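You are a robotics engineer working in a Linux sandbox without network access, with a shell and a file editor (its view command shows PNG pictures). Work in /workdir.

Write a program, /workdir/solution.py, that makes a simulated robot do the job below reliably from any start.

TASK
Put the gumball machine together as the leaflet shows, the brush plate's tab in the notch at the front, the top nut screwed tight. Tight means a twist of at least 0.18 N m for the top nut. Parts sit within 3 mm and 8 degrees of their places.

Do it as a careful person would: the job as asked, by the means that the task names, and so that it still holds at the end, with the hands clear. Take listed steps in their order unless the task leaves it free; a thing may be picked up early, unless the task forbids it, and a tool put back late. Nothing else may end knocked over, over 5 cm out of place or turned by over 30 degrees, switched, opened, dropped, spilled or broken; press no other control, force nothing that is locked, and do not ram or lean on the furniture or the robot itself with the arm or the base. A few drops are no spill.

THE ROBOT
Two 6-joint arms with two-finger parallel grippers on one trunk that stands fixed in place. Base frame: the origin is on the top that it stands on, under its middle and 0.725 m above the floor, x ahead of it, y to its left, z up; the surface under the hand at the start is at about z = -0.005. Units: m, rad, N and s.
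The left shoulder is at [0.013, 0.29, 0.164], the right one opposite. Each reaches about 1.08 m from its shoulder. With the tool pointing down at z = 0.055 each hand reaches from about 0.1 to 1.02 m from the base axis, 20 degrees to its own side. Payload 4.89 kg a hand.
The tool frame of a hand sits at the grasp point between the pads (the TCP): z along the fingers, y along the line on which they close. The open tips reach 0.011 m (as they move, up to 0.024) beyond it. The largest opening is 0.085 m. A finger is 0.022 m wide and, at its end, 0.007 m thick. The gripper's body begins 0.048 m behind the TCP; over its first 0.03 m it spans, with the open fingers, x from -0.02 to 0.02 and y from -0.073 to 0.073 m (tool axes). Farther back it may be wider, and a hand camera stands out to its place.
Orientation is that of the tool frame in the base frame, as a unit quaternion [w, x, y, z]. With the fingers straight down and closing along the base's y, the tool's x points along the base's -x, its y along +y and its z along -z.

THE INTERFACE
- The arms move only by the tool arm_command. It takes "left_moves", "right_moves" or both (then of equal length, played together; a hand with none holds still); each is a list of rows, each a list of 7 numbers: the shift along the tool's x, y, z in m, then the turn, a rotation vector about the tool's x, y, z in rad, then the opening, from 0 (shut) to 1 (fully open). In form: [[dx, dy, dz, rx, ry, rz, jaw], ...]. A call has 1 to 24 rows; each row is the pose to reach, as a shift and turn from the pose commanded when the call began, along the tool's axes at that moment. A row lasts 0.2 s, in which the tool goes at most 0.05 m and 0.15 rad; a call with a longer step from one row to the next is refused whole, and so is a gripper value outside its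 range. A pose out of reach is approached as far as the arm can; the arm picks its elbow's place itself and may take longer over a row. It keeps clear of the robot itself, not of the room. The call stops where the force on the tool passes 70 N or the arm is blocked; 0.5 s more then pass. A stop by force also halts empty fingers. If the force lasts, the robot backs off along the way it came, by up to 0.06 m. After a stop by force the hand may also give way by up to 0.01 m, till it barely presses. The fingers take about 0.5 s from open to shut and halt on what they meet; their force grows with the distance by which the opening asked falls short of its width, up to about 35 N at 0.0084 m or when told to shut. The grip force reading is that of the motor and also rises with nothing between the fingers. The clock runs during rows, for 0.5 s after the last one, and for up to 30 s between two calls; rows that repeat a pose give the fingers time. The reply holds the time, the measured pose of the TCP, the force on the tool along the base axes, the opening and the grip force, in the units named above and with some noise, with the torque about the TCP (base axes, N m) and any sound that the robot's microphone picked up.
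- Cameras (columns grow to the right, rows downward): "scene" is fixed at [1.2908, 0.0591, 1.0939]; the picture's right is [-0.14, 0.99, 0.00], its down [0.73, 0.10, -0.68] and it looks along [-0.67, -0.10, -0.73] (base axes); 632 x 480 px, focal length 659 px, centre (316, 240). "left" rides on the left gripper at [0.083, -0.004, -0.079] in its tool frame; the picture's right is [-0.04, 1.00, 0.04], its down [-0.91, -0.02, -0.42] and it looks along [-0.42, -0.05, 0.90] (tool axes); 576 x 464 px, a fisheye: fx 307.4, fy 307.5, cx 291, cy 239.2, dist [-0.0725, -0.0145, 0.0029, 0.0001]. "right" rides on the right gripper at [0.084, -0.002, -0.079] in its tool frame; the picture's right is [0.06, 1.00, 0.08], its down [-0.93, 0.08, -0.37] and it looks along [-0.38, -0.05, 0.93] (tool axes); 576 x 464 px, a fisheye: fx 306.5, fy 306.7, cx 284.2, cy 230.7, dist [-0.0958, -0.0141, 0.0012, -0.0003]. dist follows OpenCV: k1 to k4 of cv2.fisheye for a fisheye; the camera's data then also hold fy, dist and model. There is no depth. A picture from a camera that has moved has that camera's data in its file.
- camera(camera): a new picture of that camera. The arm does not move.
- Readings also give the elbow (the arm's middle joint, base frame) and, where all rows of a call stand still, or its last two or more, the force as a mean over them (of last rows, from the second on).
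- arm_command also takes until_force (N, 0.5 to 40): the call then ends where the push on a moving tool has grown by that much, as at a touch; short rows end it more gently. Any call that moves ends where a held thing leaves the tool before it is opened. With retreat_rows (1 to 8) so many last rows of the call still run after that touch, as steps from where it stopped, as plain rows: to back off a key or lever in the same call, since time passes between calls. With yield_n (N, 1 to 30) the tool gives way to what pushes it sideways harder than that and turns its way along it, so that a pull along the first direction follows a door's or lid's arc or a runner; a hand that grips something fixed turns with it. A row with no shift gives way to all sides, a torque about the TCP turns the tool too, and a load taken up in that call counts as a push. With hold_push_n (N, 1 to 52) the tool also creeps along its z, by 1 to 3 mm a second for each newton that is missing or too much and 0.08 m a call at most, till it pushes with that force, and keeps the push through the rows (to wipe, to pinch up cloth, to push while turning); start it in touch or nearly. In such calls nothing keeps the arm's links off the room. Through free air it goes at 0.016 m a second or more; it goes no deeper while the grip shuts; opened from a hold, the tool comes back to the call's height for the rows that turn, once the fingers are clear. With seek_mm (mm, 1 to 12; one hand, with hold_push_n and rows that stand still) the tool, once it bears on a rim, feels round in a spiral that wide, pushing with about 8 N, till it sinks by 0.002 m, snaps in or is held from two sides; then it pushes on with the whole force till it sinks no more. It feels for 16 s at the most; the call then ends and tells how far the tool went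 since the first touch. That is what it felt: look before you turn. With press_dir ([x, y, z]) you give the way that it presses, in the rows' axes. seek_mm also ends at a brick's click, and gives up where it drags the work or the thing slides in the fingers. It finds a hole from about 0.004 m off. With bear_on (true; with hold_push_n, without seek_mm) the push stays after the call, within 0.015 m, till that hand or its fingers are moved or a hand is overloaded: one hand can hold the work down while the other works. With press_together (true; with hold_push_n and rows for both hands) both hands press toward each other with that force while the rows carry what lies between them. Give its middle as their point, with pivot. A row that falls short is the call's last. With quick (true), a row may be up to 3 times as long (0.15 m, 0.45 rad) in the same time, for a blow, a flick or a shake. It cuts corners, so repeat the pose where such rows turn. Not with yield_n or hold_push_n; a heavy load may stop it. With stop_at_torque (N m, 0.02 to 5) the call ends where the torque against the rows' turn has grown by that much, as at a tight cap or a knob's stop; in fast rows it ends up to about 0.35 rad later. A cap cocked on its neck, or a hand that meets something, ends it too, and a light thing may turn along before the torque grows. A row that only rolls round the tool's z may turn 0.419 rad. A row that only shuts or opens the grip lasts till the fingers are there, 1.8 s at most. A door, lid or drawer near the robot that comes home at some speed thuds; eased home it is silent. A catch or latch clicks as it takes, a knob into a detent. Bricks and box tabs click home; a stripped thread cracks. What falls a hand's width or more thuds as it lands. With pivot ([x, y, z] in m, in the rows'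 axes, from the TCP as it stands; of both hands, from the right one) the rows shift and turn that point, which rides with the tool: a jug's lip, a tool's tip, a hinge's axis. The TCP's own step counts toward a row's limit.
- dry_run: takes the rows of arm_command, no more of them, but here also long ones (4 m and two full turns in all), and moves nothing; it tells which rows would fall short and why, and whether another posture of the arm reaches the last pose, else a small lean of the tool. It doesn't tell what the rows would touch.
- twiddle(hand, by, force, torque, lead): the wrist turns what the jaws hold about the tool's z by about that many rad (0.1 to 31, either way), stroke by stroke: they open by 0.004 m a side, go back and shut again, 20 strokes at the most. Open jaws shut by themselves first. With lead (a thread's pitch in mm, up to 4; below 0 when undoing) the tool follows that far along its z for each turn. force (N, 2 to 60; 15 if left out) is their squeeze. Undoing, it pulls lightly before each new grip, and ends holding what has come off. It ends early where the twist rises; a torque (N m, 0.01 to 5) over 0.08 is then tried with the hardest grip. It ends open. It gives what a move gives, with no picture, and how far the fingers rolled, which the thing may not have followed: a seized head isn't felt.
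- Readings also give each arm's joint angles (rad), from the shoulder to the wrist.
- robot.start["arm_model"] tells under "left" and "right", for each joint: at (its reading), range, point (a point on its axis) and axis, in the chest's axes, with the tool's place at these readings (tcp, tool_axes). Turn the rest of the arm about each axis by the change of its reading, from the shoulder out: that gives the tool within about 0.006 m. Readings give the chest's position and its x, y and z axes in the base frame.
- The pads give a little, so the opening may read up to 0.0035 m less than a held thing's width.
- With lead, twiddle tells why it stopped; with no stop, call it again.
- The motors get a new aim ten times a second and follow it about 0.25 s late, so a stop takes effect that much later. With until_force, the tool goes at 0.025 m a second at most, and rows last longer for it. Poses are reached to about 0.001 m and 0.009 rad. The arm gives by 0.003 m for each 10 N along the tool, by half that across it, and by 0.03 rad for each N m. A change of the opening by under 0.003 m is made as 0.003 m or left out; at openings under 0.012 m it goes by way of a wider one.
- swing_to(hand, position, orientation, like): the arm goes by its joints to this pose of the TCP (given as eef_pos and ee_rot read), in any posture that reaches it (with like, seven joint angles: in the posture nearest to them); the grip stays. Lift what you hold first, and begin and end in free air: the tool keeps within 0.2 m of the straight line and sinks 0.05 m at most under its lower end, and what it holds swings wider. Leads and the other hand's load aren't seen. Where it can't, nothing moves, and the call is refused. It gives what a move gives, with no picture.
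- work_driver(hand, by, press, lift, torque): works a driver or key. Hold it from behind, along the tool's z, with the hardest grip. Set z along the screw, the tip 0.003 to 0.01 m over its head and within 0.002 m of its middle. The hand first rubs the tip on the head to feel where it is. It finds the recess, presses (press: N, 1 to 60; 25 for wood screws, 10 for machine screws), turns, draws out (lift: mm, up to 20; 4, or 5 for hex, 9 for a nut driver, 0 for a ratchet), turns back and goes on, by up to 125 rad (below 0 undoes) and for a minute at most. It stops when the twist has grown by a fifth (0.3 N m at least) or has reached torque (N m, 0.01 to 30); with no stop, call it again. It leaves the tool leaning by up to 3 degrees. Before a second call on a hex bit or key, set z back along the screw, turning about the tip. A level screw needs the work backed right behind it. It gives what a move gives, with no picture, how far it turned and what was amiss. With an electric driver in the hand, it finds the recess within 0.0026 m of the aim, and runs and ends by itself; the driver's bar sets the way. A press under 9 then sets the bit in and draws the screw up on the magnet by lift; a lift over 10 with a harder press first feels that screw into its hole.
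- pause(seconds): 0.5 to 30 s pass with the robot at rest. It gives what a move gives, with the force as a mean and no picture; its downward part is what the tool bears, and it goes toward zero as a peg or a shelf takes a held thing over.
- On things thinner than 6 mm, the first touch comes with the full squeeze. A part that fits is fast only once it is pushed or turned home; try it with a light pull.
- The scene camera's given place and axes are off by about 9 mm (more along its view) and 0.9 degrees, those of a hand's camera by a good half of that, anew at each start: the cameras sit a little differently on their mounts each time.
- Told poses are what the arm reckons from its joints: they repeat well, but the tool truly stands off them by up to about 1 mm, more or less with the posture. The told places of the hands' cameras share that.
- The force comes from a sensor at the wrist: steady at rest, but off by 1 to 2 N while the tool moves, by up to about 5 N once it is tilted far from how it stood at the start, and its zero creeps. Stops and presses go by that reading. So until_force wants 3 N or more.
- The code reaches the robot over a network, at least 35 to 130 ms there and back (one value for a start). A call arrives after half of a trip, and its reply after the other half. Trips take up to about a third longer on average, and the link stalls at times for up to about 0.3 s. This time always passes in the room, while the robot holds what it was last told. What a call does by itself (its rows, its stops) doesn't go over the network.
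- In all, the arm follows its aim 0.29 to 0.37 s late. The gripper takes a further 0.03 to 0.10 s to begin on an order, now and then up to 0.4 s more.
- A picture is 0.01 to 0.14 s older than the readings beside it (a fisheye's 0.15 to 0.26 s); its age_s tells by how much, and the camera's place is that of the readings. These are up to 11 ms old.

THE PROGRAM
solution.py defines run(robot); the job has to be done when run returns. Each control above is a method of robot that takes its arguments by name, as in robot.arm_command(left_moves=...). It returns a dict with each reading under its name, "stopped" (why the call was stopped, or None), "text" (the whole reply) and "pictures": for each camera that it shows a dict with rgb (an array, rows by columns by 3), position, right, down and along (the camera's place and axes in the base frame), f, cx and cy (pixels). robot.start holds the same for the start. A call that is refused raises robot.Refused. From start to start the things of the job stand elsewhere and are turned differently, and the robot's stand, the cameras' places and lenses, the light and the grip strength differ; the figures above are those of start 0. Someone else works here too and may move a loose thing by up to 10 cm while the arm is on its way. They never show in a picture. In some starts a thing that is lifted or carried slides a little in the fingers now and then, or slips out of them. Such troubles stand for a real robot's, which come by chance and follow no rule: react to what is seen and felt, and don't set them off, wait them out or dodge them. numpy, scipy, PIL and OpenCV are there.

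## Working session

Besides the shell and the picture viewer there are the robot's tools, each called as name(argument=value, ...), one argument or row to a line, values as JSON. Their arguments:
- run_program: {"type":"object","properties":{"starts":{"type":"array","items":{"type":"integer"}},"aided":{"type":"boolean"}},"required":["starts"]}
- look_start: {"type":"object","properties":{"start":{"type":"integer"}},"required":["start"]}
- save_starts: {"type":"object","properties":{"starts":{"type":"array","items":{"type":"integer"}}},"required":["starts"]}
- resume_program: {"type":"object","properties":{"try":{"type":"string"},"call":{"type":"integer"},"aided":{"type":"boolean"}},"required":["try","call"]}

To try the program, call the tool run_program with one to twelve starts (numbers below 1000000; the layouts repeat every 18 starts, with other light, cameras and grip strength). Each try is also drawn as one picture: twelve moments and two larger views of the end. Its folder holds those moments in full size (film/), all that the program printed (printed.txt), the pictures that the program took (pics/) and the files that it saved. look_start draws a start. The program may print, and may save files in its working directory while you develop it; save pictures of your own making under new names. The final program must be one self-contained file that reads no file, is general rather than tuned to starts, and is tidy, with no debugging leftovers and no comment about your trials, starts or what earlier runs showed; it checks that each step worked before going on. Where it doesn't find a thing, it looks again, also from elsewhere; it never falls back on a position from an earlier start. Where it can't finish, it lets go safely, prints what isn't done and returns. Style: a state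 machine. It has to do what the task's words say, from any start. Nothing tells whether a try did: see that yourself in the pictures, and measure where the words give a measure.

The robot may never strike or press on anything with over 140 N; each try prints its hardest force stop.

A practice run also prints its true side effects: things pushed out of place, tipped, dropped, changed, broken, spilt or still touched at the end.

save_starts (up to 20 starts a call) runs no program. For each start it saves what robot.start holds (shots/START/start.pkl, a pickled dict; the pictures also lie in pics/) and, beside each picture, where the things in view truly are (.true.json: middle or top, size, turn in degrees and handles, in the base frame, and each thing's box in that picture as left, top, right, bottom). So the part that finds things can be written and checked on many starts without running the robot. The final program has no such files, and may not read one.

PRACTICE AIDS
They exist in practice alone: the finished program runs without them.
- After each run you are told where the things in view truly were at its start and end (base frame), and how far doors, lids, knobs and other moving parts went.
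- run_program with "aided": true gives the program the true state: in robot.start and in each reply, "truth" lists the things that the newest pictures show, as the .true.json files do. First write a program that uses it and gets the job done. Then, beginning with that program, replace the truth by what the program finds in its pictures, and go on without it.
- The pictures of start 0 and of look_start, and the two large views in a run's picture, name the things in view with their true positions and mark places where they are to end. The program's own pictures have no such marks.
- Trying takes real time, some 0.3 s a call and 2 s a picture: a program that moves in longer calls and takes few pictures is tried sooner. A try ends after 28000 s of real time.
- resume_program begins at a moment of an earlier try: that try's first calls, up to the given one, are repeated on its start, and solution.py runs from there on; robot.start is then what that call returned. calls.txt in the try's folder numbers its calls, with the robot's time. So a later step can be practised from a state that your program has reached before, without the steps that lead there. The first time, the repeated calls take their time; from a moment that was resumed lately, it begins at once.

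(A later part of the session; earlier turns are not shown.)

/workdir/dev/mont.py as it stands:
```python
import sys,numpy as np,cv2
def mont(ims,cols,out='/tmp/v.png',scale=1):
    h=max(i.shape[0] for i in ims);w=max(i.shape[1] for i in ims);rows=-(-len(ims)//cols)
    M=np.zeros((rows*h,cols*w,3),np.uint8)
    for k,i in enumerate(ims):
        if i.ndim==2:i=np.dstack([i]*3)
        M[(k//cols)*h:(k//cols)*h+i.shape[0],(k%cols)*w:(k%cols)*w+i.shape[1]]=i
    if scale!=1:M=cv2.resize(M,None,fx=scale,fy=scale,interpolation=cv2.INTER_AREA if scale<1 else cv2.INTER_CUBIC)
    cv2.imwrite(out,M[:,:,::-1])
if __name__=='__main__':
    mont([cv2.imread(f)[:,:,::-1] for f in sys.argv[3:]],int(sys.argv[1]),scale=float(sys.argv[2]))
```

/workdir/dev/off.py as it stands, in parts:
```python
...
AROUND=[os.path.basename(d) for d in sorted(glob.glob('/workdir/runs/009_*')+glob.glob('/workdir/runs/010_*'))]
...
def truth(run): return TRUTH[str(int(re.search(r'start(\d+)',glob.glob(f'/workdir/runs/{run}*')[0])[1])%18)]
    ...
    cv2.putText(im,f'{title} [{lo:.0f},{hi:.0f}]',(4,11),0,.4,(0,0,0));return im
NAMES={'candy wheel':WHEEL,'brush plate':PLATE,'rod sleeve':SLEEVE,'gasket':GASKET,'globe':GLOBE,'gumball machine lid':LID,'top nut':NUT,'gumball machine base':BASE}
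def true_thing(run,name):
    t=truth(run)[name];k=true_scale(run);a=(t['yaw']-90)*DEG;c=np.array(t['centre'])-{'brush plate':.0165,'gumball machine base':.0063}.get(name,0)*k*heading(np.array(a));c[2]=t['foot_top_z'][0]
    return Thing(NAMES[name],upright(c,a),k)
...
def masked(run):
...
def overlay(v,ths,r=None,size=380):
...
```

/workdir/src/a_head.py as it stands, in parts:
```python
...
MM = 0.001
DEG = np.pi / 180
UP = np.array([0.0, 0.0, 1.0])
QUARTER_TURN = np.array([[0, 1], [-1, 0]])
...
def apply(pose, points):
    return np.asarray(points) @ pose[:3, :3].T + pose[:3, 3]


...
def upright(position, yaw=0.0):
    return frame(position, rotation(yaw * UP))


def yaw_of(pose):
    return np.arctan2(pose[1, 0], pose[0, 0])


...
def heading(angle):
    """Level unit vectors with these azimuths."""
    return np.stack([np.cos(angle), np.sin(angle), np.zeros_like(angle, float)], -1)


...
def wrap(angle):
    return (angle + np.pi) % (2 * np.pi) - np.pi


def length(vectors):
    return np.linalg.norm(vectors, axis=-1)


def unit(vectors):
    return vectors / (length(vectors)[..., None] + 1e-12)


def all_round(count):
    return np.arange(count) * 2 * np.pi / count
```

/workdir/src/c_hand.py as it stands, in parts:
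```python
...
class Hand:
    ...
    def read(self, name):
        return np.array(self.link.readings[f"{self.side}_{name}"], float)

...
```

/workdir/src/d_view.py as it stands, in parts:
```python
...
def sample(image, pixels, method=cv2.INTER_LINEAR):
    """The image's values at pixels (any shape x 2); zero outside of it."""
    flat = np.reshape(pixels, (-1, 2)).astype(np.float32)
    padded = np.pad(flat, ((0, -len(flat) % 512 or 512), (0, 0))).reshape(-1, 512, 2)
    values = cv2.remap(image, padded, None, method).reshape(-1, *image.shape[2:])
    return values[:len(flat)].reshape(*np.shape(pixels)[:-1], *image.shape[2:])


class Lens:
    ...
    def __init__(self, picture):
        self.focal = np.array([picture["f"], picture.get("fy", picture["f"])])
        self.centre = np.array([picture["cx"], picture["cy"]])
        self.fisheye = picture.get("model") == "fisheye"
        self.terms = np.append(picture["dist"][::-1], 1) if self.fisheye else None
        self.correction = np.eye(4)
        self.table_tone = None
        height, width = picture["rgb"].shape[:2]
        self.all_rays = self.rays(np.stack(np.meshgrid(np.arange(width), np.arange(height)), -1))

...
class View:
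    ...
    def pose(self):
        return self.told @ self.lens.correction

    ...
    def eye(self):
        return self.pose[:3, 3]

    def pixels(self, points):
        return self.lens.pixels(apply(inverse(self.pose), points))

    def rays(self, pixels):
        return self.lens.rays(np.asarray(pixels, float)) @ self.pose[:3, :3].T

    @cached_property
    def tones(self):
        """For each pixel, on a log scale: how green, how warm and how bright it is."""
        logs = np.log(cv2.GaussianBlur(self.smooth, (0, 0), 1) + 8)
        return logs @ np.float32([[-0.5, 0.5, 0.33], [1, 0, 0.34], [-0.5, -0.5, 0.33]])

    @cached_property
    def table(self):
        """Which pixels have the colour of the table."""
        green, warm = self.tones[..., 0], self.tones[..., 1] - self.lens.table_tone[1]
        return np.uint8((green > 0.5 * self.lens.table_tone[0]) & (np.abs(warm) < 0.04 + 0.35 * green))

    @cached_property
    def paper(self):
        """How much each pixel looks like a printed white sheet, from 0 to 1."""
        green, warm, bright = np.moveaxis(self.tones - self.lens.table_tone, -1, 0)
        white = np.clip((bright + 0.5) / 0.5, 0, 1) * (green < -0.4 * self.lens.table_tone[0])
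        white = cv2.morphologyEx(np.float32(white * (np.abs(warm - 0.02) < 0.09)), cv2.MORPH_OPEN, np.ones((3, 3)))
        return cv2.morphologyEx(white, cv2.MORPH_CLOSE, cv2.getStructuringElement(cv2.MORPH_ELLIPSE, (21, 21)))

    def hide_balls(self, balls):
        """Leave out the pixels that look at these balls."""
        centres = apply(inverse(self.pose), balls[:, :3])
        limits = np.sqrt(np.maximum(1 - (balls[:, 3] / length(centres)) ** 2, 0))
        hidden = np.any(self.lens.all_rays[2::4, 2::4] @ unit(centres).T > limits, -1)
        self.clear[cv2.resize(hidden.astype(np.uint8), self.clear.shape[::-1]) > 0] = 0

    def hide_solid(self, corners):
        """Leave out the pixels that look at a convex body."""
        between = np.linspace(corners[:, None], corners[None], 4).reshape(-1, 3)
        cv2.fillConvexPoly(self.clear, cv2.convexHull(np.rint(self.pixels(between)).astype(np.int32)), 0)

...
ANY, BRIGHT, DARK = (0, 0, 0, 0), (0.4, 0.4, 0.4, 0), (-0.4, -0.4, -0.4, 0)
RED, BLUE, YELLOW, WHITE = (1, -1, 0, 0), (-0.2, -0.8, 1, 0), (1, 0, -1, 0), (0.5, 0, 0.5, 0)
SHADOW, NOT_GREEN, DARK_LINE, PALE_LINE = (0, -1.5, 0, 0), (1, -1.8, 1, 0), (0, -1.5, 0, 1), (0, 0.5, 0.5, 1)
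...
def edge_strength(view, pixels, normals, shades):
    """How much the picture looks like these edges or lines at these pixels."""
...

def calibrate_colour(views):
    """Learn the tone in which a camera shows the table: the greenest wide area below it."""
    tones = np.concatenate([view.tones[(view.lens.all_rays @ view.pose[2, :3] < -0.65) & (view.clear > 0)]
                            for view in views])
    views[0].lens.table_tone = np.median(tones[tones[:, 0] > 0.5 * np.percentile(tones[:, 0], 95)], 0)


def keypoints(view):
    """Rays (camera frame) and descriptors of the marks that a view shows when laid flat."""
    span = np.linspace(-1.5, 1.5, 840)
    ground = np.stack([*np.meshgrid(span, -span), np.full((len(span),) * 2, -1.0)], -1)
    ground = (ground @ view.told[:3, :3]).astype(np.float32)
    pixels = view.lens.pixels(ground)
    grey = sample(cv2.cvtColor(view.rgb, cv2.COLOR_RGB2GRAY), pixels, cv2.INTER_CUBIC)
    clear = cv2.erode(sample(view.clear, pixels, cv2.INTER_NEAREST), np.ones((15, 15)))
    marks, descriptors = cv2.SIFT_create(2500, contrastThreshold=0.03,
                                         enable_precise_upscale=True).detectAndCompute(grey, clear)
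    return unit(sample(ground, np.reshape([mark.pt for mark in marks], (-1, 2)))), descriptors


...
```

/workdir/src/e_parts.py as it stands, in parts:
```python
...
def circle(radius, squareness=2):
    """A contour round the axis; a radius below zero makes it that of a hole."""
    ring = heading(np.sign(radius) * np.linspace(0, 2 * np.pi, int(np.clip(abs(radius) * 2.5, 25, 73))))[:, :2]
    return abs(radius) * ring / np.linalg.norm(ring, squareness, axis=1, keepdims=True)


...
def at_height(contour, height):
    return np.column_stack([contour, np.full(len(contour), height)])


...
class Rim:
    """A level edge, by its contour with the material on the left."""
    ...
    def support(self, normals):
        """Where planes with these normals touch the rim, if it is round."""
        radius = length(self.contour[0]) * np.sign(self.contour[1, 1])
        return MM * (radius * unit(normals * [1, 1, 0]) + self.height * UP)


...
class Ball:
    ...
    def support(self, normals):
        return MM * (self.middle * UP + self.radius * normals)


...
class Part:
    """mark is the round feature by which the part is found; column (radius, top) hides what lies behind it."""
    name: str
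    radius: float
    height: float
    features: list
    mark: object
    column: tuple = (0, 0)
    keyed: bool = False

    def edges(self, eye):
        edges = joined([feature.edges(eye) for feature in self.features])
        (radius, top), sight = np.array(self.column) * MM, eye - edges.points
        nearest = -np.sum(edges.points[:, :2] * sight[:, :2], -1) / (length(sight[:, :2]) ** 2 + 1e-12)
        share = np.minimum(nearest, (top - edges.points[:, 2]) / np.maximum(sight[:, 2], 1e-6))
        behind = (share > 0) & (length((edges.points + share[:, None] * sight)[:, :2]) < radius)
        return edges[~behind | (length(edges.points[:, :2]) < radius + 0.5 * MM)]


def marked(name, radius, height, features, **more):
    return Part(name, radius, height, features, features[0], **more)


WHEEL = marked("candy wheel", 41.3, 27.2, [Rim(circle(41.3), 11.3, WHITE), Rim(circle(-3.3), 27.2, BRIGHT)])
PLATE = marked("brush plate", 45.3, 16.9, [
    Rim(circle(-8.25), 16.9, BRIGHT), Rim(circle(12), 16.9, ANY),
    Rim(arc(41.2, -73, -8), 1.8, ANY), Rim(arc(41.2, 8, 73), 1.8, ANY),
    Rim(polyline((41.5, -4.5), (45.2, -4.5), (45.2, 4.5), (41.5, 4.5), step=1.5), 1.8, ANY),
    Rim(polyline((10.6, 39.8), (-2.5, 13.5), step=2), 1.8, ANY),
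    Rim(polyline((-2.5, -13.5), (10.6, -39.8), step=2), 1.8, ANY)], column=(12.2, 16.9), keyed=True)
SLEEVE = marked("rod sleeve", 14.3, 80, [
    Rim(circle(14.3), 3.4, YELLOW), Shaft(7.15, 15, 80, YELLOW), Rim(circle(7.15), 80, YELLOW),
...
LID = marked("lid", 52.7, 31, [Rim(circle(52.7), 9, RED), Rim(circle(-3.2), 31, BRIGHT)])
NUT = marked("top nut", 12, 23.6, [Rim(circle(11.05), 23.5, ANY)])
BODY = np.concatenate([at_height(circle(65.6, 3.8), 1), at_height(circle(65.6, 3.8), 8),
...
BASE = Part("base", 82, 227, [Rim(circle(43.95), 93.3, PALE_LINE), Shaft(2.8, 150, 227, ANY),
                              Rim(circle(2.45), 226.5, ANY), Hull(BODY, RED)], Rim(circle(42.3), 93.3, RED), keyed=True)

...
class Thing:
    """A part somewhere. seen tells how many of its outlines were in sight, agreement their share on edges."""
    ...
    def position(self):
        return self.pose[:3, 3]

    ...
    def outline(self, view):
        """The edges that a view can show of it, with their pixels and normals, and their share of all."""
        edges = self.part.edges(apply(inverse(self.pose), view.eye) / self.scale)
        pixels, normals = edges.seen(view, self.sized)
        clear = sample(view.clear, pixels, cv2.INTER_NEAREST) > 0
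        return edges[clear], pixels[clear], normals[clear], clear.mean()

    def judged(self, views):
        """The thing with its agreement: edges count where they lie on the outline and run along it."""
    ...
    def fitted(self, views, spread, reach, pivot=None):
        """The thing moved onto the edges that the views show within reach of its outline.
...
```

View /tmp/v.png

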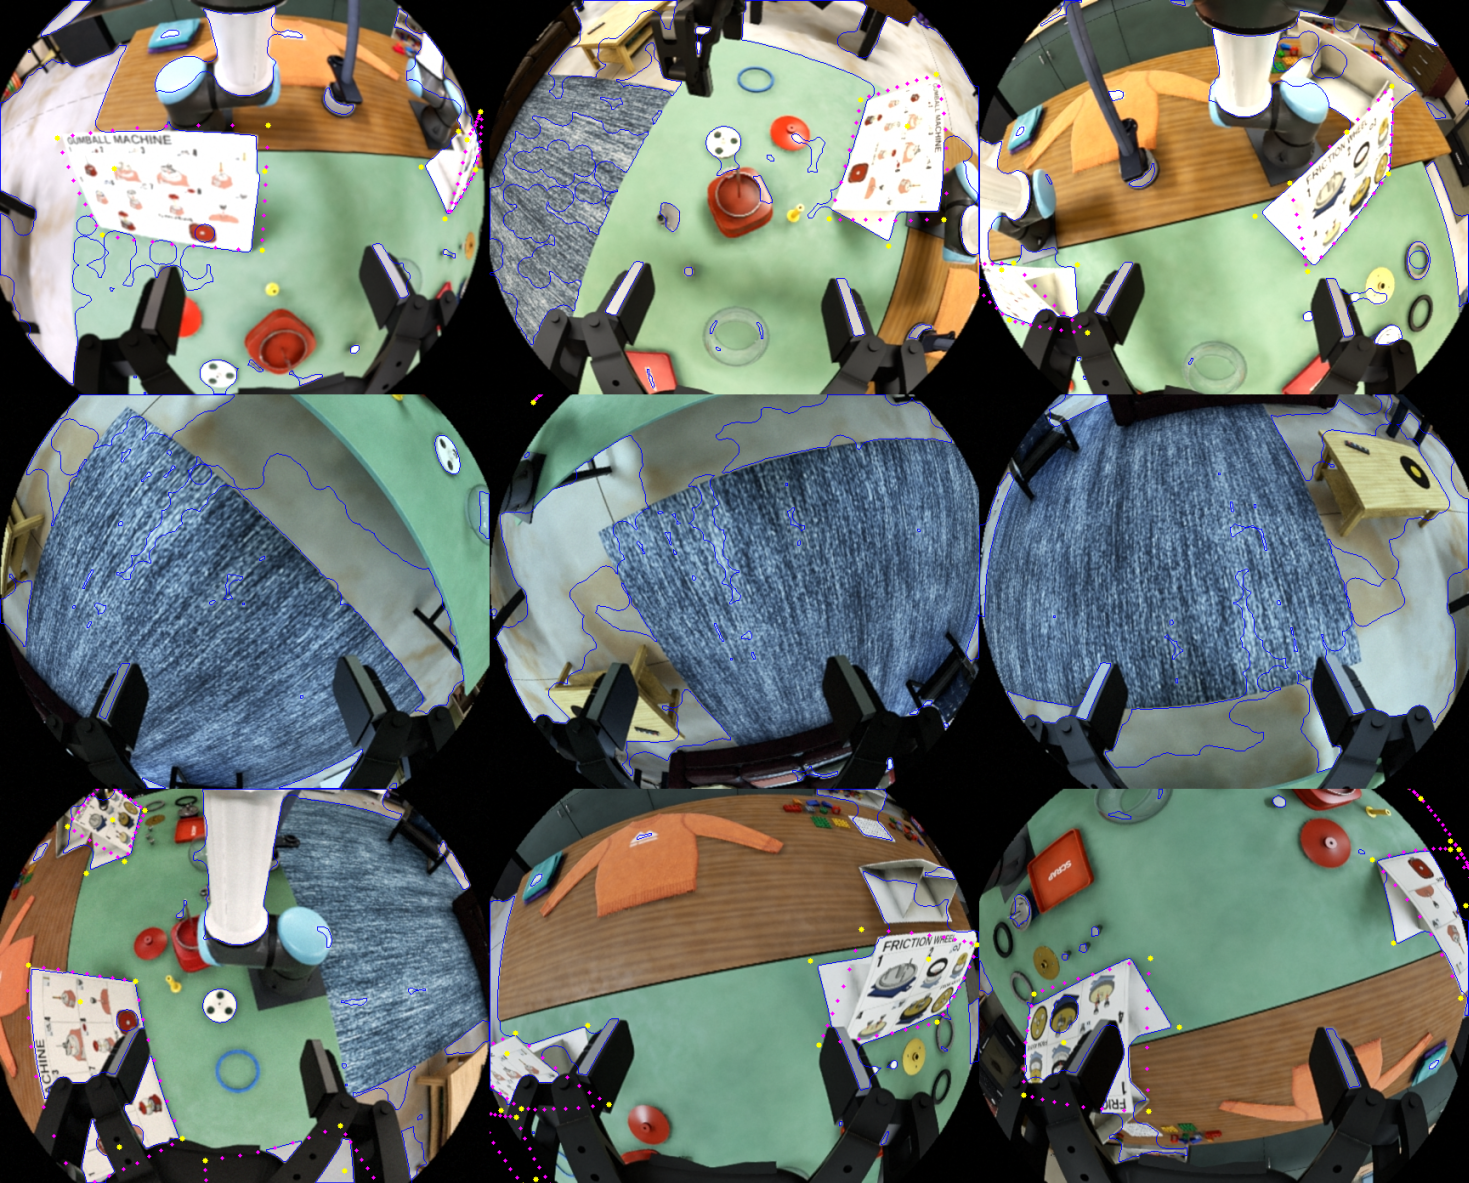

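```bash
cd /workdir; python3 - <<'E'
s=open('src/d_view.py').read()
s=s.replace("white = np.clip((bright + 0.5) / 0.5, 0, 1) * (green < -0.4 * self.lens.table_tone[0])","white = np.clip(1 + 2 * bright, 0, 1) * np.clip(-4 * green / self.lens.table_tone[0] - 1.7, 0, 1)")
open('src/d_view.py','w').write(s)
E
cat > src/f_find.py <<'E'


# ---------------------------------------------------------------------------------------------
# The search for things on the table
# ---------------------------------------------------------------------------------------------

MAP_CORNER, MAP_CELL, MAP_SHAPE = np.array([-0.3, -1.2]), 0.003, (500, 800)


def votes(view, part, scale, table):
    """A map of the table: each edge in the view votes for the place where the part's mark would touch it."""
    image = view.smooth @ np.float32(part.mark.shade[:3])
    slopes = [np.int16(cv2.Sobel(image, -1, *order)) for order in ((1, 0), (0, 1))]
    rows, columns = np.nonzero(cv2.Canny(*slopes, 10, 16, L2gradient=True) * view.clear)
    pixels, outward = np.column_stack([columns, rows]), -unit(np.dstack(slopes)[rows, columns])
    rays = view.rays(pixels)
    normals = unit(np.cross(view.rays(pixels + outward @ QUARTER_TURN), rays))
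    starts = view.eye - scale * part.mark.support(normals)
    distances = (table - starts[:, 2]) / np.minimum(rays[:, 2], -0.01)
    cells = (starts[:, :2] + distances[:, None] * rays[:, :2] - MAP_CORNER) / MAP_CELL
    on_table = sample(view.table, pixels + 4 * outward, cv2.INTER_NEAREST) > 0
    weights = distances * np.where(on_table | (part is BASE), 1, 0.15)
    return np.histogram2d(*cells.T, MAP_SHAPE, [(-0.5, size - 0.5) for size in MAP_SHAPE], weights=weights)[0]


def likely_places(views, part, scale, table):
    """Places where the part may stand, the likeliest first."""
    tally = np.float32(sum(votes(view, part, scale, table) for view in views))
    width = 1 + part.radius / 70
    tally = cv2.GaussianBlur(tally, (0, 0), width) - cv2.GaussianBlur(tally, (0, 0), 4 * width)
    peaks = np.argwhere((tally == cv2.dilate(tally, np.ones((9, 9)))) & (tally > 0.1 * tally.max()))
    return at_height(MAP_CORNER + MAP_CELL * peaks[np.argsort(-tally[tuple(peaks.T)])], table)


def share_of(views, points, mask):
    """The share of the points, over all views that have them in sight, at which a view's mask is set."""
    hits = sights = 0
    for view in views:
        pixels = view.pixels(points)
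        clear = sample(view.clear, pixels, cv2.INTER_NEAREST) > 0
        hits, sights = hits + np.sum(sample(mask(view), pixels, cv2.INTER_NEAREST)[clear] > 0), sights + clear.sum()
    return hits / max(sights, 1)


def merit(thing, views):
    """How sure it is that the thing stands there: its edges agree, and bare table lies round it."""
    ring = at_height(circle(thing.part.radius + 10), 0) * MM
    bare = share_of(views, apply(thing.sized, ring), lambda view: view.table)
    return thing.agreement * min(1, 0.2 + 1.6 * bare) * thing.seen / (thing.seen + 0.25)


def candidates(views, part, scale, table, near=None, radius=0.0):
    """Things of this part that may stand on the table, with their merits, the best first."""
    places = likely_places(views, part, scale, table)
    if near is not None:
        places = places[length((places - near)[:, :2]) < radius]
    yaws = {PLATE: all_round(30), BASE: all_round(48)[:12]}.get(part, [0])
    found = []
    for place in places[:10]:
        nearest = sorted((view for view in views if Thing(part, upright(place), scale).outline(view)[3] > 0.6),
                         key=lambda view: length(view.eye - place))[:5]
        thing = max((Thing(part, upright(place, yaw), scale).judged(nearest[:3]) for yaw in yaws),
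                    key=lambda thing: thing.agreement)
        thing = thing.fitted(nearest, (0.01, 0.01, 0.0005, 0, 0, 0.2 * part.keyed, 0.01), 0.005)
        found.append((merit(thing, nearest), thing))
    return sorted(found, key=lambda pair: -pair[0])


@dataclass
class Leaflet:
    """A sheet that leans over a foot sheet: x, y, the azimuth that it faces, and its width."""
    x: float
    y: float
    facing: float
    width: float

    FRONT = np.array([0.229, 0, 0])                             # in widths; both sheets begin here
    SHEETS = np.array([(-0.364, 0, 0.632), (-0.458, 0, 0)])

    def placed(self, points):
        return apply(upright((self.x, self.y, -0.005), self.facing), self.width * np.array(points))

    def corners(self, margin=0.0):
        """The corners of both sheets (2 x 4 x 3, in widths), grown by a margin."""
        grown = margin / self.width
        return np.array([[self.FRONT + far * sheet + (2 * far - 1) * grown * unit(sheet) + (0, side * (0.5 + grown), 0)
                          for far, side in ((0, -1), (0, 1), (1, 1), (1, -1))] for sheet in self.SHEETS])

    def border(self, margin):
        corners = self.corners(margin)
        return np.linspace(corners, np.roll(corners, 1, 1), 9, axis=1)[:, 1:-1].reshape(2, -1, 3)

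    def planes(self):
        slopes = np.array([0, 30, 60, 90, 120, 145, 171.5])[:, None] * DEG
        normals = np.concatenate([np.cos(slopes) * heading(self.facing) + np.sin(slopes) * UP,
                                  heading(self.facing + np.array([-1, 1]) * np.pi / 2)])
        return np.column_stack([normals, np.max(self.placed(self.corners()) @ normals.T, (0, 1))])

    def contrast(self, views, margin):
        """How much more like paper the views look just inside of its outline than just outside."""
        inside, outside = (self.placed(self.border(side * margin)).reshape(-1, 3) for side in (-1, 1))
        eyes = np.array([view.eye for view in views])[:, None]
        rays, free = outside - eyes, True
        for corners in self.placed(self.corners()):
            sides = np.cross(corners - eyes, np.roll(corners, 1, 0) - eyes) @ rays.transpose(0, 2, 1)
            free = free & (np.abs(np.sign(sides).sum(1)) < 4)
        total, count = 0, 20
        for view, chosen in zip(views, free):
            pixels = view.pixels([inside[chosen], outside[chosen]])
            clear = sample(view.clear, pixels, cv2.INTER_NEAREST).all(0)
            total, count = total + np.sum((1, -1) @ sample(view.paper, pixels)[:, clear]), count + clear.sum()
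        return total / count


def find_leaflets(views):
    cell = 0.02
    grid = MAP_CORNER - 0.2 + cell * np.moveaxis(np.indices((85, 140)), 0, -1)
    layers = []
    for height in np.arange(-0.04, 0.33, cell):
        pixels = [view.pixels(np.insert(grid, 2, height, -1)) for view in views]
        clear = np.array([sample(view.clear, at, cv2.INTER_NEAREST) for view, at in zip(views, pixels)])
        paper = np.array([sample(view.paper, at) for view, at in zip(views, pixels)])
        layers.append((np.sum(clear * paper, 0) / (clear.sum(0) + 0.5)) ** 2)
    templates = [Leaflet(0, 0, facing, 0.42) for facing in all_round(48)]
    scores = np.array([sum(-side * np.roll(layers[z + 2], (-x, -y), (0, 1)) for side in (-1, 1)
                           for x, y, z in np.rint(leaflet.placed(leaflet.border(0.035 * side)[0]) / cell).astype(int))
                       for leaflet in templates])
    peaks = np.argwhere(scores == ndimage.maximum_filter(scores, 7, mode="wrap"))
    fits = []
    for turn, row, column in peaks[np.argsort(-scores[tuple(peaks.T)])[:10]]:
        values = np.array([*grid[row, column], templates[turn].facing, 0.42])
        for margin in (0.025, 0.01):
            fit = optimize.minimize(
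                lambda values: -Leaflet(*values).contrast(views, margin), values, method="Nelder-Mead",
                options=dict(initial_simplex=values + margin * np.eye(5, 4, -1) * [1, 1, 4, 1], maxfev=70))
            values = fit.x
        fits.append((-fit.fun, Leaflet(*values)))
    return sorted(fits, key=lambda fit: -fit[0])
E
cat > /tmp/a.py <<'E'
exec(open('/workdir/dev/off.py').read())
for r in AROUND+['006','008']:
    D=masked(r);o=[];t0=time.time();F=find_leaflets(D['HV']);L=[t for n,t in truth(r).items() if 'leaflet' in n];kept=[]
    for s,l in F:
        if any(np.hypot(l.x-k.x,l.y-k.y)<.25 for k in kept): continue
        kept.append(l)
        m=[t for t in L if np.hypot(l.x-t['centre'][0],l.y-t['centre'][1])<.1]
        o.append('%.2f '%s+('T(%.0f %.0f %.0fd %.0f)'%((l.x-m[0]['centre'][0])*1e3,(l.y-m[0]['centre'][1])*1e3,wrap(l.facing-(m[0]['yaw']-90)*DEG)/DEG,(l.width-m[0]['size'][0])*1e3) if m else '(%.2f %.2f)'%(l.x,l.y)))
    print(r[-3:],len(L),' | '.join(o[:3]),'%.1f'%(time.time()-t0))
E
python3 /tmp/a.py
```

```text
108 1 0.82 T(5 0 0d 1) | 0.43 (0.83 -0.62) | 0.28 (0.61 -0.88) 2.1
109 1 0.80 T(-0 -7 -1d 9) | 0.41 (0.88 -0.61) | 0.32 (0.63 -0.87) 2.1
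110 1 0.77 T(2 -2 1d 6) | 0.37 (0.91 -0.63) | 0.27 (0.68 -0.89) 2.1
111 1 0.81 T(-0 -5 0d 5) | 0.38 (0.67 -0.87) | 0.19 (0.74 -1.33) 2.2
112 1 0.77 (0.23 0.50) | 0.74 T(-0 -2 1d 12) | 0.38 (0.65 -0.94) 2.2
113 1 0.81 T(1 -3 -1d 10) | 0.47 (0.95 -0.58) | 0.40 (0.73 -0.80) 2.2
114 2 0.78 T(-0 -1 1d 11) | 0.76 T(2 0 0d 9) | 0.46 (0.65 -0.86) 2.2
115 1 0.81 T(-0 2 -1d 4) | 0.61 (-0.14 0.16) | 0.17 (0.63 1.17) 2.2
116 2 0.83 T(-1 5 -0d 4) | 0.58 T(5 11 0d 21) | 0.15 (0.37 1.25) 2.1
117 1 0.80 T(-2 1 1d 1) | 0.64 (-0.34 0.08) | 0.29 (0.56 -1.03) 2.1
118 1 0.75 (0.33 0.61) | 0.75 T(1 -4 -0d 13) | 0.42 (0.63 -0.85) 2.1
119 1 0.76 (0.32 0.51) | 0.69 T(-2 -1 1d 6) | 0.25 (0.97 -0.84) 2.1
120 1 0.81 T(0 1 -1d 4) | 0.72 (0.60 -0.44) | 0.09 (0.81 1.30) 2.0
121 1 0.55 (0.24 0.63) | 0.51 T(-2 -3 -0d -1) | 0.45 (0.77 -0.76) 2.0
122 1 0.73 T(2 -3 -1d 2) | 0.52 (-0.41 0.14) | 0.18 (0.65 -1.47) 2.0
123 0 0.85 (0.66 0.54) | 0.72 (0.58 -0.36) | 0.23 (0.47 1.19) 2.1
124 1 0.75 T(-0 2 -1d 7) | 0.67 (-0.18 0.06) | 0.33 (-0.33 -0.14) 2.1
125 1 0.82 T(1 -3 0d 7) | 0.78 (0.29 0.48) | 0.34 (-0.13 -0.92) 2.2
rt8 2 0.81 T(-2 4 -0d 6) | 0.69 T(-1 -8 1d 1) | 0.10 (0.68 1.21) 2.2
006 2 0.79 T(-2 0 -1d 9) | 0.76 T(1 -1 1d 7) | 0.14 (0.10 -0.81) 2.2
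008 2 0.81 T(-3 4 -0d 8) | 0.72 T(0 2 -0d 5) | 0.24 (-0.05 -0.79) 2.2
```

```bash
cd /workdir; cat > /tmp/a.py <<'E'
exec(open('/workdir/dev/off.py').read())
def ink(v): return np.uint8(cv2.morphologyEx(v.tones[...,2],cv2.MORPH_BLACKHAT,np.ones((11,11)))*v.paper>.2)
for r in AROUND+['006','008']:
    D=masked(r);o=[];F=find_leaflets(D['HV']);kept=[]
    for s,l in F:
        if s<.3 or any(np.hypot(l.x-k.x,l.y-k.y)<.25 for k in kept): continue
        kept.append(l);P=np.concatenate([l.placed(l.border(-m)[0]) for m in np.linspace(.02,.12,8)])
        T=np.concatenate([(sample(v.tones,v.pixels(P))-v.lens.table_tone)[sample(v.clear,v.pixels(P))>0]/[v.lens.table_tone[0],1,1] for v in D['HV']])
        o.append('%.2f ink %.2f (%.2f %.2f) %s'%(s,share_of(D['HV'],P,ink),l.x,l.y,np.percentile(T,[20,80],0).T.round(2).tolist() if len(o)==0 else ''))
    print(r[-3:],' | '.join(o[:4]))
E
python3 /tmp/a.py > /tmp/o1 & cat > dev/t_find.py <<'E'
exec(open('/workdir/dev/off.py').read())
print([n[-5:] for n in NAMES])
for r in (sys.argv[1:] or AROUND):
    D=masked(r);o=[];t0=time.time()
    for n in NAMES:
        if n not in truth(r): continue
        t=true_thing(r,n);C=candidates(D['HV'],t.part,t.scale,t.position[2]);g=[c for c in C if length(c[1].position-t.position)<.01];b=[c for c in C if length(c[1].position-t.position)>.03]
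        o.append(('%2d %2d %3.1f'%(g[0][0]*99,b[0][0]*99 if b else 0,length(g[0][1].position-t.position)*1e3) if g else '-- %2d    '%(b[0][0]*99 if b else 0))+(' %4.1f'%(wrap((yaw_of(g[0][1].pose)-yaw_of(t.pose))*(m:=4 if t.part is BASE else 1))/m/DEG) if g and t.part.keyed else ''))
    print(r[9:].rjust(3),'|'.join(o),'%.1fs'%(time.time()-t0))
E
python3 dev/t_find.py; wait; cat /tmp/o1
```

```text
['wheel', 'plate', 'leeve', 'asket', 'globe', 'e lid', 'p nut', ' base']
108 90 33 1.3|76 34 1.8 -0.3|76 11 1.7|91  7 1.5|90 24 2.6|92 21 1.9|--  0    |77 18 3.1  0.1 4.4s
109 90 38 1.5|-- 40    |81 13 0.6|91 21 0.8|90 24 1.5|92  0 0.9|--  0    |79 25 0.6  0.0 4.0s
110 93 29 1.0|76 32 0.7  0.1|78 13 0.4|93 12 0.9|81 18 1.2|94 39 1.2|--  0    |79 18 1.3 -0.3 4.3s
111 92 30 0.7|-- 36    |80 12 1.5|91 12 1.0|85 23 1.6|94 59 0.9|--  0    |78 16 0.9 -0.1 4.3s
112 94 67 0.5|62 27 1.0  0.8|79 14 1.4|84 42 1.7|83 24 0.5|92 68 1.7|--  0    |80 13 1.0  0.6 5.0s
113 94 35 0.4|-- 29    |73 13 0.4|93  9 1.4|80 23 0.3|92 59 1.3|--  0    |80 14 1.6  0.3 4.4s
114 91 66 0.9|-- 39    |78 15 0.8|94 40 1.8|89 25 1.0|94 67 1.7|--  0    |81 14 0.9  0.6 4.4s
115 80 66 1.3|-- 38    |75 10 1.8|64 45 3.7|88 23 1.0|87 74 2.6|--  0     3.5s
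116 79 67 1.4|-- 23    |71 17 1.2|74 25 0.8|86 33 1.3|84 70 0.4|--  0    |72 17 1.9 -0.2 4.2s
117 93 29 2.5|67 27 1.6  0.4|76 13 0.9|93  9 1.8|78 24 0.7|94 35 1.1|--  0    |79 32 2.3 -0.5 4.0s
118 89 68 1.8|59 41 2.9  0.5|75 11 0.8|91 37 2.2|89 26 1.7|93 72 1.9|--  0    |79 12 1.2  0.4 4.6s
119 93 63 3.0|70 30 1.6 -0.0|76 15 2.4|80 31 2.0|74 22 1.9|91 72 2.5|--  0    |81 17 1.9 -0.1 4.8s
120 86 65 1.7|-- 33    |71 16 2.2|93 39 1.3|80 25 1.2|90 72 1.9|--  0    |72 11 2.0 -0.4 4.3s
121 90 57 1.8|-- 38    |80 13 2.3|93 38 2.0|90 21 1.0|94 68 1.5|--  0    |77 13 0.7 -0.4 4.5s
122 81 28 1.3|63 40 1.4 -0.6|80 14 1.7|93  0 1.8|81 23 1.1|92  0 1.0|--  0    |75 25 1.3 -0.9 4.1s
123 93 57 2.5|63 39 2.5 -0.4|66 14 2.8|89 36 2.7|89 30 1.7|92 70 1.7|--  0    |76 12 2.4 -0.6 4.1s
124 88 63 0.8|-- 30    |78 12 0.8|67 38 1.3|85 25 0.9|82 71 1.2|--  0    |69 12 0.8  1.4 4.7s
125 93 66 1.2|66 31 2.3 -0.6|81 14 1.7|93 41 1.3|86 26 0.8|93 64 0.8|--  0    |76 12 1.5 -0.1 4.4s
  8 79 64 1.3|-- 28    |-- 17    |74 38 1.0|78 28 1.3|84 58 2.8|--  0    |74 18 0.8 -0.5 4.3s
108 0.82 ink 0.16 (0.36 -0.51) [[-1.74, -1.09], [0.0, 0.05], [-0.05, 0.24]] | 0.43 ink 0.01 (0.83 -0.62) 
109 0.80 ink 0.10 (0.34 -0.61) [[-1.04, -0.77], [0.01, 0.03], [0.2, 0.43]] | 0.41 ink 0.02 (0.88 -0.61)  | 0.32 ink 0.01 (0.63 -0.87) 
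110 0.77 ink 0.12 (0.36 -0.57) [[-1.26, -1.0], [0.02, 0.08], [0.01, 0.34]] | 0.37 ink 0.02 (0.91 -0.63) 
111 0.81 ink 0.12 (0.33 -0.61) [[-0.87, -0.74], [0.03, 0.06], [-0.09, 0.15]] | 0.38 ink 0.00 (0.67 -0.87) 
112 0.77 ink 0.19 (0.23 0.50) [[-0.99, -0.77], [-0.02, 0.08], [0.01, 0.39]] | 0.74 ink 0.11 (0.27 -0.49)  | 0.38 ink 0.06 (0.65 -0.94) 
113 0.81 ink 0.14 (0.38 -0.56) [[-1.1, -0.78], [0.06, 0.1], [0.02, 0.36]] | 0.47 ink 0.01 (0.95 -0.58)  | 0.40 ink 0.00 (0.73 -0.80)  | 0.37 ink 0.21 (-0.37 0.02) 
114 0.78 ink 0.13 (0.29 -0.40) [[-1.16, -1.0], [0.01, 0.06], [0.33, 0.56]] | 0.76 ink 0.20 (0.36 0.59)  | 0.46 ink 0.01 (0.65 -0.86) 
115 0.81 ink 0.22 (0.55 0.86) [[-0.99, -0.82], [-0.0, 0.07], [0.03, 0.54]] | 0.61 ink 0.19 (-0.14 0.16) 
116 0.83 ink 0.20 (0.59 -0.24) [[-1.0, -0.66], [0.08, 0.12], [-0.03, 0.56]] | 0.58 ink 0.08 (0.57 0.80) 
117 0.80 ink 0.11 (0.39 -0.55) [[-1.09, -0.86], [0.05, 0.09], [0.09, 0.31]] | 0.64 ink 0.17 (-0.34 0.08) 
118 0.75 ink 0.22 (0.33 0.61) [[-1.02, -0.91], [-0.03, 0.04], [0.18, 0.65]] | 0.75 ink 0.14 (0.27 -0.42)  | 0.42 ink 0.05 (0.63 -0.85) 
119 0.76 ink 0.21 (0.32 0.51) [[-1.05, -0.59], [0.03, 0.09], [-0.04, 0.49]] | 0.69 ink 0.15 (0.29 -0.44) 
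120 0.81 ink 0.15 (0.56 0.60) [[-1.04, -0.95], [0.07, 0.11], [0.21, 0.5]] | 0.72 ink 0.26 (0.60 -0.44) 
121 0.55 ink 0.14 (0.24 0.63) [[-0.72, -0.37], [0.02, 0.12], [-0.23, 0.33]] | 0.51 ink 0.10 (0.40 -0.40)  | 0.45 ink 0.04 (0.77 -0.76) 
122 0.73 ink 0.12 (0.27 -0.65) [[-0.95, -0.68], [0.06, 0.1], [0.2, 0.53]] | 0.52 ink 0.22 (-0.41 0.14) 
123 0.85 ink 0.20 (0.66 0.54) [[-0.93, -0.84], [-0.0, 0.06], [0.2, 0.53]] | 0.72 ink 0.27 (0.58 -0.36) 
124 0.75 ink 0.19 (0.48 0.83) [[-1.37, -0.99], [0.01, 0.06], [-0.11, 0.51]] | 0.67 ink 0.17 (-0.18 0.06)  | 0.33 ink 0.05 (-0.33 -0.14) 
125 0.82 ink 0.15 (0.30 -0.44) [[-1.05, -0.88], [0.05, 0.1], [0.04, 0.34]] | 0.78 ink 0.24 (0.29 0.48)  | 0.34 ink 0.01 (-0.13 -0.92) 
rt8 0.81 ink 0.22 (0.59 -0.24) [[-1.41, -0.79], [0.01, 0.1], [-0.29, 0.36]] | 0.69 ink 0.12 (0.57 0.78) 
006 0.79 ink 0.23 (0.36 0.59) [[-1.13, -0.98], [-0.0, 0.04], [0.01, 0.47]] | 0.76 ink 0.13 (0.29 -0.40) 
008 0.81 ink 0.27 (0.35 0.59) [[-1.29, -0.65], [0.03, 0.08], [-0.33, 0.34]] | 0.72 ink 0.16 (0.29 -0.40) 
```

```bash
cd /workdir; python3 - <<'E'
s=open('src/d_view.py').read()
s=s.replace("RED, BLUE, YELLOW, WHITE = (1, -1, 0, 0), (-0.2, -0.8, 1, 0), (1, 0, -1, 0), (0.5, 0, 0.5, 0)","RED, BLUE, YELLOW, WHITE = (0.3, -0.45, 0.15, 0), (-0.3, -0.15, 0.45, 0), (0.5, 0, -0.5, 0), (0.4, 0, 0.4, 0)")
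a=s.index('    @cached_property\n    def table');b=s.index('    def hide_balls')
s=s[:a]+'''    @cached_property
    def table(self):
        """Which pixels have the colour of the table."""
        green, warm, _ = np.moveaxis(self.tones - self.lens.table_tone, -1, 0)
        return np.uint8((green > -0.5 * self.lens.table_green)
                        & (np.abs(warm) < 0.04 + 0.35 * (green + self.lens.table_green)))

    @cached_property
    def paper(self):
        """How much each pixel looks like a part of a white sheet, from 0 to 1."""
        green, warm, bright = np.moveaxis(self.tones - self.lens.table_tone, -1, 0)
        white = np.clip(1 + 2 * bright, 0, 1) * np.clip(-4 * green / self.lens.table_green - 1.7, 0, 1)
        white = cv2.morphologyEx(np.float32(white * (np.abs(warm - 0.05) < 0.11)), cv2.MORPH_OPEN, np.ones((3, 3)))
        return cv2.morphologyEx(white, cv2.MORPH_CLOSE, cv2.getStructuringElement(cv2.MORPH_ELLIPSE, (21, 21)))

    @cached_property
    def ink(self):
        return np.uint8(cv2.morphologyEx(self.tones[..., 2], cv2.MORPH_BLACKHAT, np.ones((11, 11))) * self.paper > 0.2)

    @cached_property
    def red(self):
        return np.uint8(self.smooth[..., 0] > 1.5 * self.smooth[..., 1] + 5)

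'''+s[b:]
s=s.replace("self.table_tone = None","self.table_tone = self.table_green = None")
a=s.index('def calibrate_colour');b=s.index('def keypoints')
s=s[:a]+'''def calibrate_colour(views):
    """Learn the tone in which a camera shows the table, and how much greener that is than plain things."""
    lens = views[0].lens
    tones = np.concatenate([view.tones[(lens.all_rays @ view.pose[2, :3] < -0.5) & (view.clear > 0)]
                            for view in views])
    parting = np.percentile(tones[:, 0], 90) - 0.05
    for _ in range(4):
        lens.table_tone = np.median(tones[tones[:, 0] > parting], 0)
        plain = (tones[:, 0] < parting) & np.all(np.abs(tones - lens.table_tone) < (1, 0.15, 0.7), 1)
        lens.table_green = max(lens.table_tone[0] - np.median(np.append(tones[plain, 0], 0)), 0.06)
        parting = lens.table_tone[0] - lens.table_green / 2


'''+s[b:]
open('src/d_view.py','w').write(s)
s=open('src/e_parts.py').read()
s=s.replace('''WHEEL = marked("candy wheel", 41.3, 27.2, [Rim(circle(41.3), 11.3, WHITE), Rim(circle(-3.3), 27.2, BRIGHT)])
PLATE = marked("brush plate", 45.3, 16.9, [''','''WHEEL = marked("candy wheel", 41.3, 27.2, [
    Rim(circle(41.3), 11.3, WHITE), Rim(circle(-3.3), 27.2, BRIGHT),
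    *(Rim(circle(-10.3) + 26.8 * out[:2], 11.3, WHITE) for out in heading(all_round(3)))], period=120)
PLATE = Part("brush plate", 45.3, 16.9, [''')
s=s.replace("1.8, ANY)], column=(12.2, 16.9), keyed=True)","1.8, ANY)],\n    Rim(circle(41.2), 1.8, NOT_GREEN), column=(12.2, 16.9), period=360)")
s=s.replace('NUT = marked("top nut", 12, 23.6, [Rim(circle(11.05), 23.5, ANY)])','NUT = Part("top nut", 12, 23.6, [Rim(circle(11.05), 23.5, ANY)], Rim(circle(11.05), 23.5, NOT_GREEN))')
s=s.replace("RED), keyed=True)","RED), period=90)").replace("    keyed: bool = False","    period: int = 0")
open('src/e_parts.py','w').write(s)
s=open('src/f_find.py').read()
s=s.replace("    yaws = {PLATE: all_round(30), BASE: all_round(48)[:12]}.get(part, [0])\n","    yaws = np.arange(0, part.period or 1, 7.5) * DEG\n").replace("0.2 * part.keyed","0.2 * bool(part.period)")
open('src/f_find.py','w').write(s)
E
sed -i 's/t.part.keyed/t.part.period/' dev/t_find.py; cat > /tmp/a.py <<'E'
exec(open('/workdir/dev/off.py').read())
from scipy.optimize import minimize
D=masked('008');V=D['V'][28:32];t=true_thing('008','candy wheel');t=max((replace(t,pose=upright(t.position,y)).judged(V) for y in np.arange(0,120,2)*DEG),key=lambda t:t.agreement).fitted(V,[.01,.01,.01,0,0,.2,0],.002)
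def cost(x):
    u=Thing(replace(WHEEL,features=[Rim(circle(-x[0]) + x[1] * out[:2], 11.3, WHITE) for out in heading(all_round(3))]),t.pose,1.);c=0
    for v in V: e,px,nr,sh=u.outline(v);c-=np.sqrt(np.maximum(edge_strength(v,px,nr,e.shades),0)+1).mean()
    return c
print(minimize(cost,[10.3,26.8],method='Nelder-Mead').x)
for r in AROUND: D=masked(r);print([(round(float(l.table_tone[0]),2),round(float(l.table_green),2)) for l in(D['lens']['left'],D['lens']['right'])],end='')
E
python3 /tmp/a.py > /tmp/o1 & python3 dev/t_find.py; wait; cat /tmp/o1
```

```text
['wheel', 'plate', 'leeve', 'asket', 'globe', 'e lid', 'p nut', ' base']
108 90 22 1.4 -0.0|76 33 1.8 -0.3|76 10 1.7|92  0 1.6|90 24 2.6|92 52 1.9|93 79 2.5|77 19 3.1  0.0 5.1s
109 90 22 1.6  0.2|73 37 1.2  0.2|79 11 0.6|91  0 1.0|90 23 1.5|92 28 0.9|91 87 1.6|79  9 0.6  0.1 4.7s
110 93 18 0.9 -0.4|76 41 0.7  0.1|77 13 0.4|93  0 0.7|81 18 1.2|93 62 1.2|84 81 1.1|78 18 1.3 -0.4 4.8s
111 92 17 0.7  0.2|-- 37    |80 12 1.5|92  0 0.9|85 25 1.6|94 63 0.9|80 25 1.0|78 12 0.8 -0.1 4.2s
112 88 38 0.4 -120.1|63 37 1.1  0.6|78 11 1.4|85 12 1.7|83 24 0.5|91 60 1.7|78 88 1.6|80 13 1.0  0.6 5.2s
113 94 19 0.4 -0.2|69 39 0.8 -1.3|73 12 0.4|93  0 1.2|80 23 0.3|92 59 1.4|85 63 1.2|79 11 1.6  0.4 4.4s
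114 89 40 0.7  0.2|74 37 1.3 -0.1|78 13 0.8|94  0 1.8|89 25 1.0|94 65 1.7|90 75 0.9|81 11 0.9  0.6 5.2s
115 84 39 1.2  0.2|50 34 3.7 -5.8|74 11 1.8|67  8 3.8|88 23 1.0|86 67 2.6|77 94 2.2 4.6s
116 80 39 1.6 -119.3|59 34 1.2 -2.1|70 16 1.2|70  2 0.9|86 33 1.3|84 64 0.3|81 88 0.9|71 15 1.8 -0.2 5.0s
117 92 17 2.5 -120.4|67 33 1.6  0.6|76 11 0.9|93  0 1.6|78 24 0.7|94 53 1.1|87 81 0.5|78 10 2.3 -0.6 4.9s
118 89 41 1.7 -120.1|59 38 2.9  0.6|74 10 0.8|92 23 2.3|89 26 1.7|92 69 1.9|81 77 1.1|79 10 1.2  0.4 5.0s
119 91 36 3.0 120.4|70 32 1.6  0.0|75 12 2.4|81  1 2.1|74 22 1.9|91 38 2.6|87 92 1.9|81 14 2.0 -0.1 5.5s
120 85 38 1.6 -0.7|63 41 1.7 -0.8|71 13 2.2|93  0 1.4|80 25 1.2|90 66 1.9|78 69 1.4|73 13 2.0 -0.5 4.9s
121 86 33 1.2 -119.9|55 33 1.5  0.5|79 13 2.2|93  0 2.0|90 21 1.0|94 35 1.5|93 89 1.2|76 12 0.7 -0.3 5.1s
122 84 19 1.0 -0.0|63 36 1.5 -1.2|79 13 1.7|93  0 1.6|81 22 1.1|93 31 1.0|87 87 1.1|74 11 1.3 -0.8 5.2s
123 92 33 2.5 120.4|62 34 2.5 -0.4|65 12 2.7|89 25 2.6|89 29 1.7|92 65 1.8|94 83 1.4|76 13 2.2 -0.5 5.0s
124 85 37 0.7 119.7|75 36 1.0  0.6|77 12 0.8|70  2 1.3|85 25 0.9|82 26 1.1|91 94 0.7|69 10 0.8  1.2 5.2s
125 91 39 1.1 119.9|66 41 2.3 -0.5|81 12 1.7|94  0 1.2|86 26 0.8|93 70 0.8|93 73 1.5|75 12 1.5 -0.1 5.0s
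  8 82 35 1.3 -119.1|62 41 0.9  0.4|-- 15    |73  8 0.9|78 28 1.3|84 42 2.8|86 86 2.4|74 16 0.8 -0.4 5.2s
[10.6    26.2681]
[(0.08, 0.14), (0.15, 0.16)][(0.17, 0.09), (0.19, 0.19)][(0.16, 0.19), (0.22, 0.24)][(0.25, 0.16), (0.26, 0.22)][(0.21, 0.19), (0.17, 0.18)][(0.16, 0.17), (0.2, 0.15)][(0.17, 0.19), (0.22, 0.22)][(0.22, 0.21), (0.26, 0.21)][(0.13, 0.17), (0.19, 0.18)][(0.1, 0.1), (0.23, 0.16)][(0.24, 0.24), (0.28, 0.28)][(0.17, 0.12), (0.09, 0.11)][(0.25, 0.25), (0.23, 0.22)][(0.15, 0.09), (0.23, 0.13)][(0.14, 0.11), (0.16, 0.12)][(0.27, 0.24), (0.3, 0.26)][(0.25, 0.26), (0.14, 0.18)][(0.19, 0.19), (0.16, 0.17)][(0.11, 0.16), (0.15, 0.13)]
```

```bash
cd /workdir; sed -i 's/circle(-10.3) + 26.8/circle(-10.6) + 26.3/' src/e_parts.py; cat > /tmp/a.py <<'E'
exec(open('/workdir/dev/off.py').read())
ims=[]
for r in AROUND:
    D=masked(r);T={n:true_thing(r,n) for n in NAMES if n in truth(r)};base=candidates(D['HV'],BASE,T['globe'].scale,T['globe'].position[2])[0][1]
    for n in('gumball machine lid','top nut'):
        t=T[n];C=candidates(D['HV'],t.part,t.scale,t.position[2])
        for m,c in C:
            if m>.45 and all(length(c.position-o.position)>o.part.radius*MM*1.1 for o in [*T.values(),base]):
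                v=min((v for v in D['HV'] if c.outline(v)[3]>.6),key=lambda v:length(v.eye-c.position));im=overlay(v,c,32,128)
                cv2.putText(im,'%s %.2f d%.2f %.0f'%(r[-3:],m,length(c.position-base.position),c.seen),(0,10),0,.38,(255,0,0));ims.append(im)
    print(r[-3:],[round(float(length(t.position-base.position)),2) for t in T.values()][:7],end='')
mont(ims,12)
E
rm -f /tmp/v.png; python3 /tmp/a.py
```

```text
108 [0.2, 0.15, 0.13, 0.35, 0.36, 0.26, 0.12]109 [0.16, 0.13, 0.16, 0.46, 0.34, 0.29, 0.23]110 [0.19, 0.17, 0.21, 0.45, 0.34, 0.24, 0.14]111 [0.19, 0.15, 0.12, 0.35, 0.35, 0.21, 0.22]112 [0.17, 0.2, 0.13, 0.41, 0.3, 0.24, 0.2]113 [0.42, 0.15, 0.23, 0.3, 0.36, 0.23, 0.14]114 [0.16, 0.22, 0.18, 0.38, 0.34, 0.2, 0.19]115 [0.2, 0.15, 0.15, 0.39, 0.33, 0.22, 0.18]116 [0.21, 0.19, 0.38, 0.39, 0.34, 0.22, 0.25]117 [0.22, 0.18, 0.31, 0.4, 0.33, 0.19, 0.15]118 [0.26, 0.16, 0.38, 0.38, 0.34, 0.2, 0.26]119 [0.24, 0.15, 0.22, 0.33, 0.34, 0.2, 0.11]120 [0.18, 0.19, 0.13, 0.35, 0.34, 0.15, 0.12]121 [0.19, 0.22, 0.31, 0.36, 0.32, 0.21, 0.14]122 [0.2, 0.15, 0.19, 0.21, 0.35, 0.25, 0.19]123 [0.15, 0.16, 0.15, 0.37, 0.31, 0.19, 0.21]124 [0.2, 0.14, 0.29, 0.38, 0.34, 0.19, 0.22]125 [0.16, 0.22, 0.19, 0.37, 0.32, 0.14, 0.17]rt8 [0.21, 0.19, 0.38, 0.39, 0.34, 0.23, 0.24]
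```

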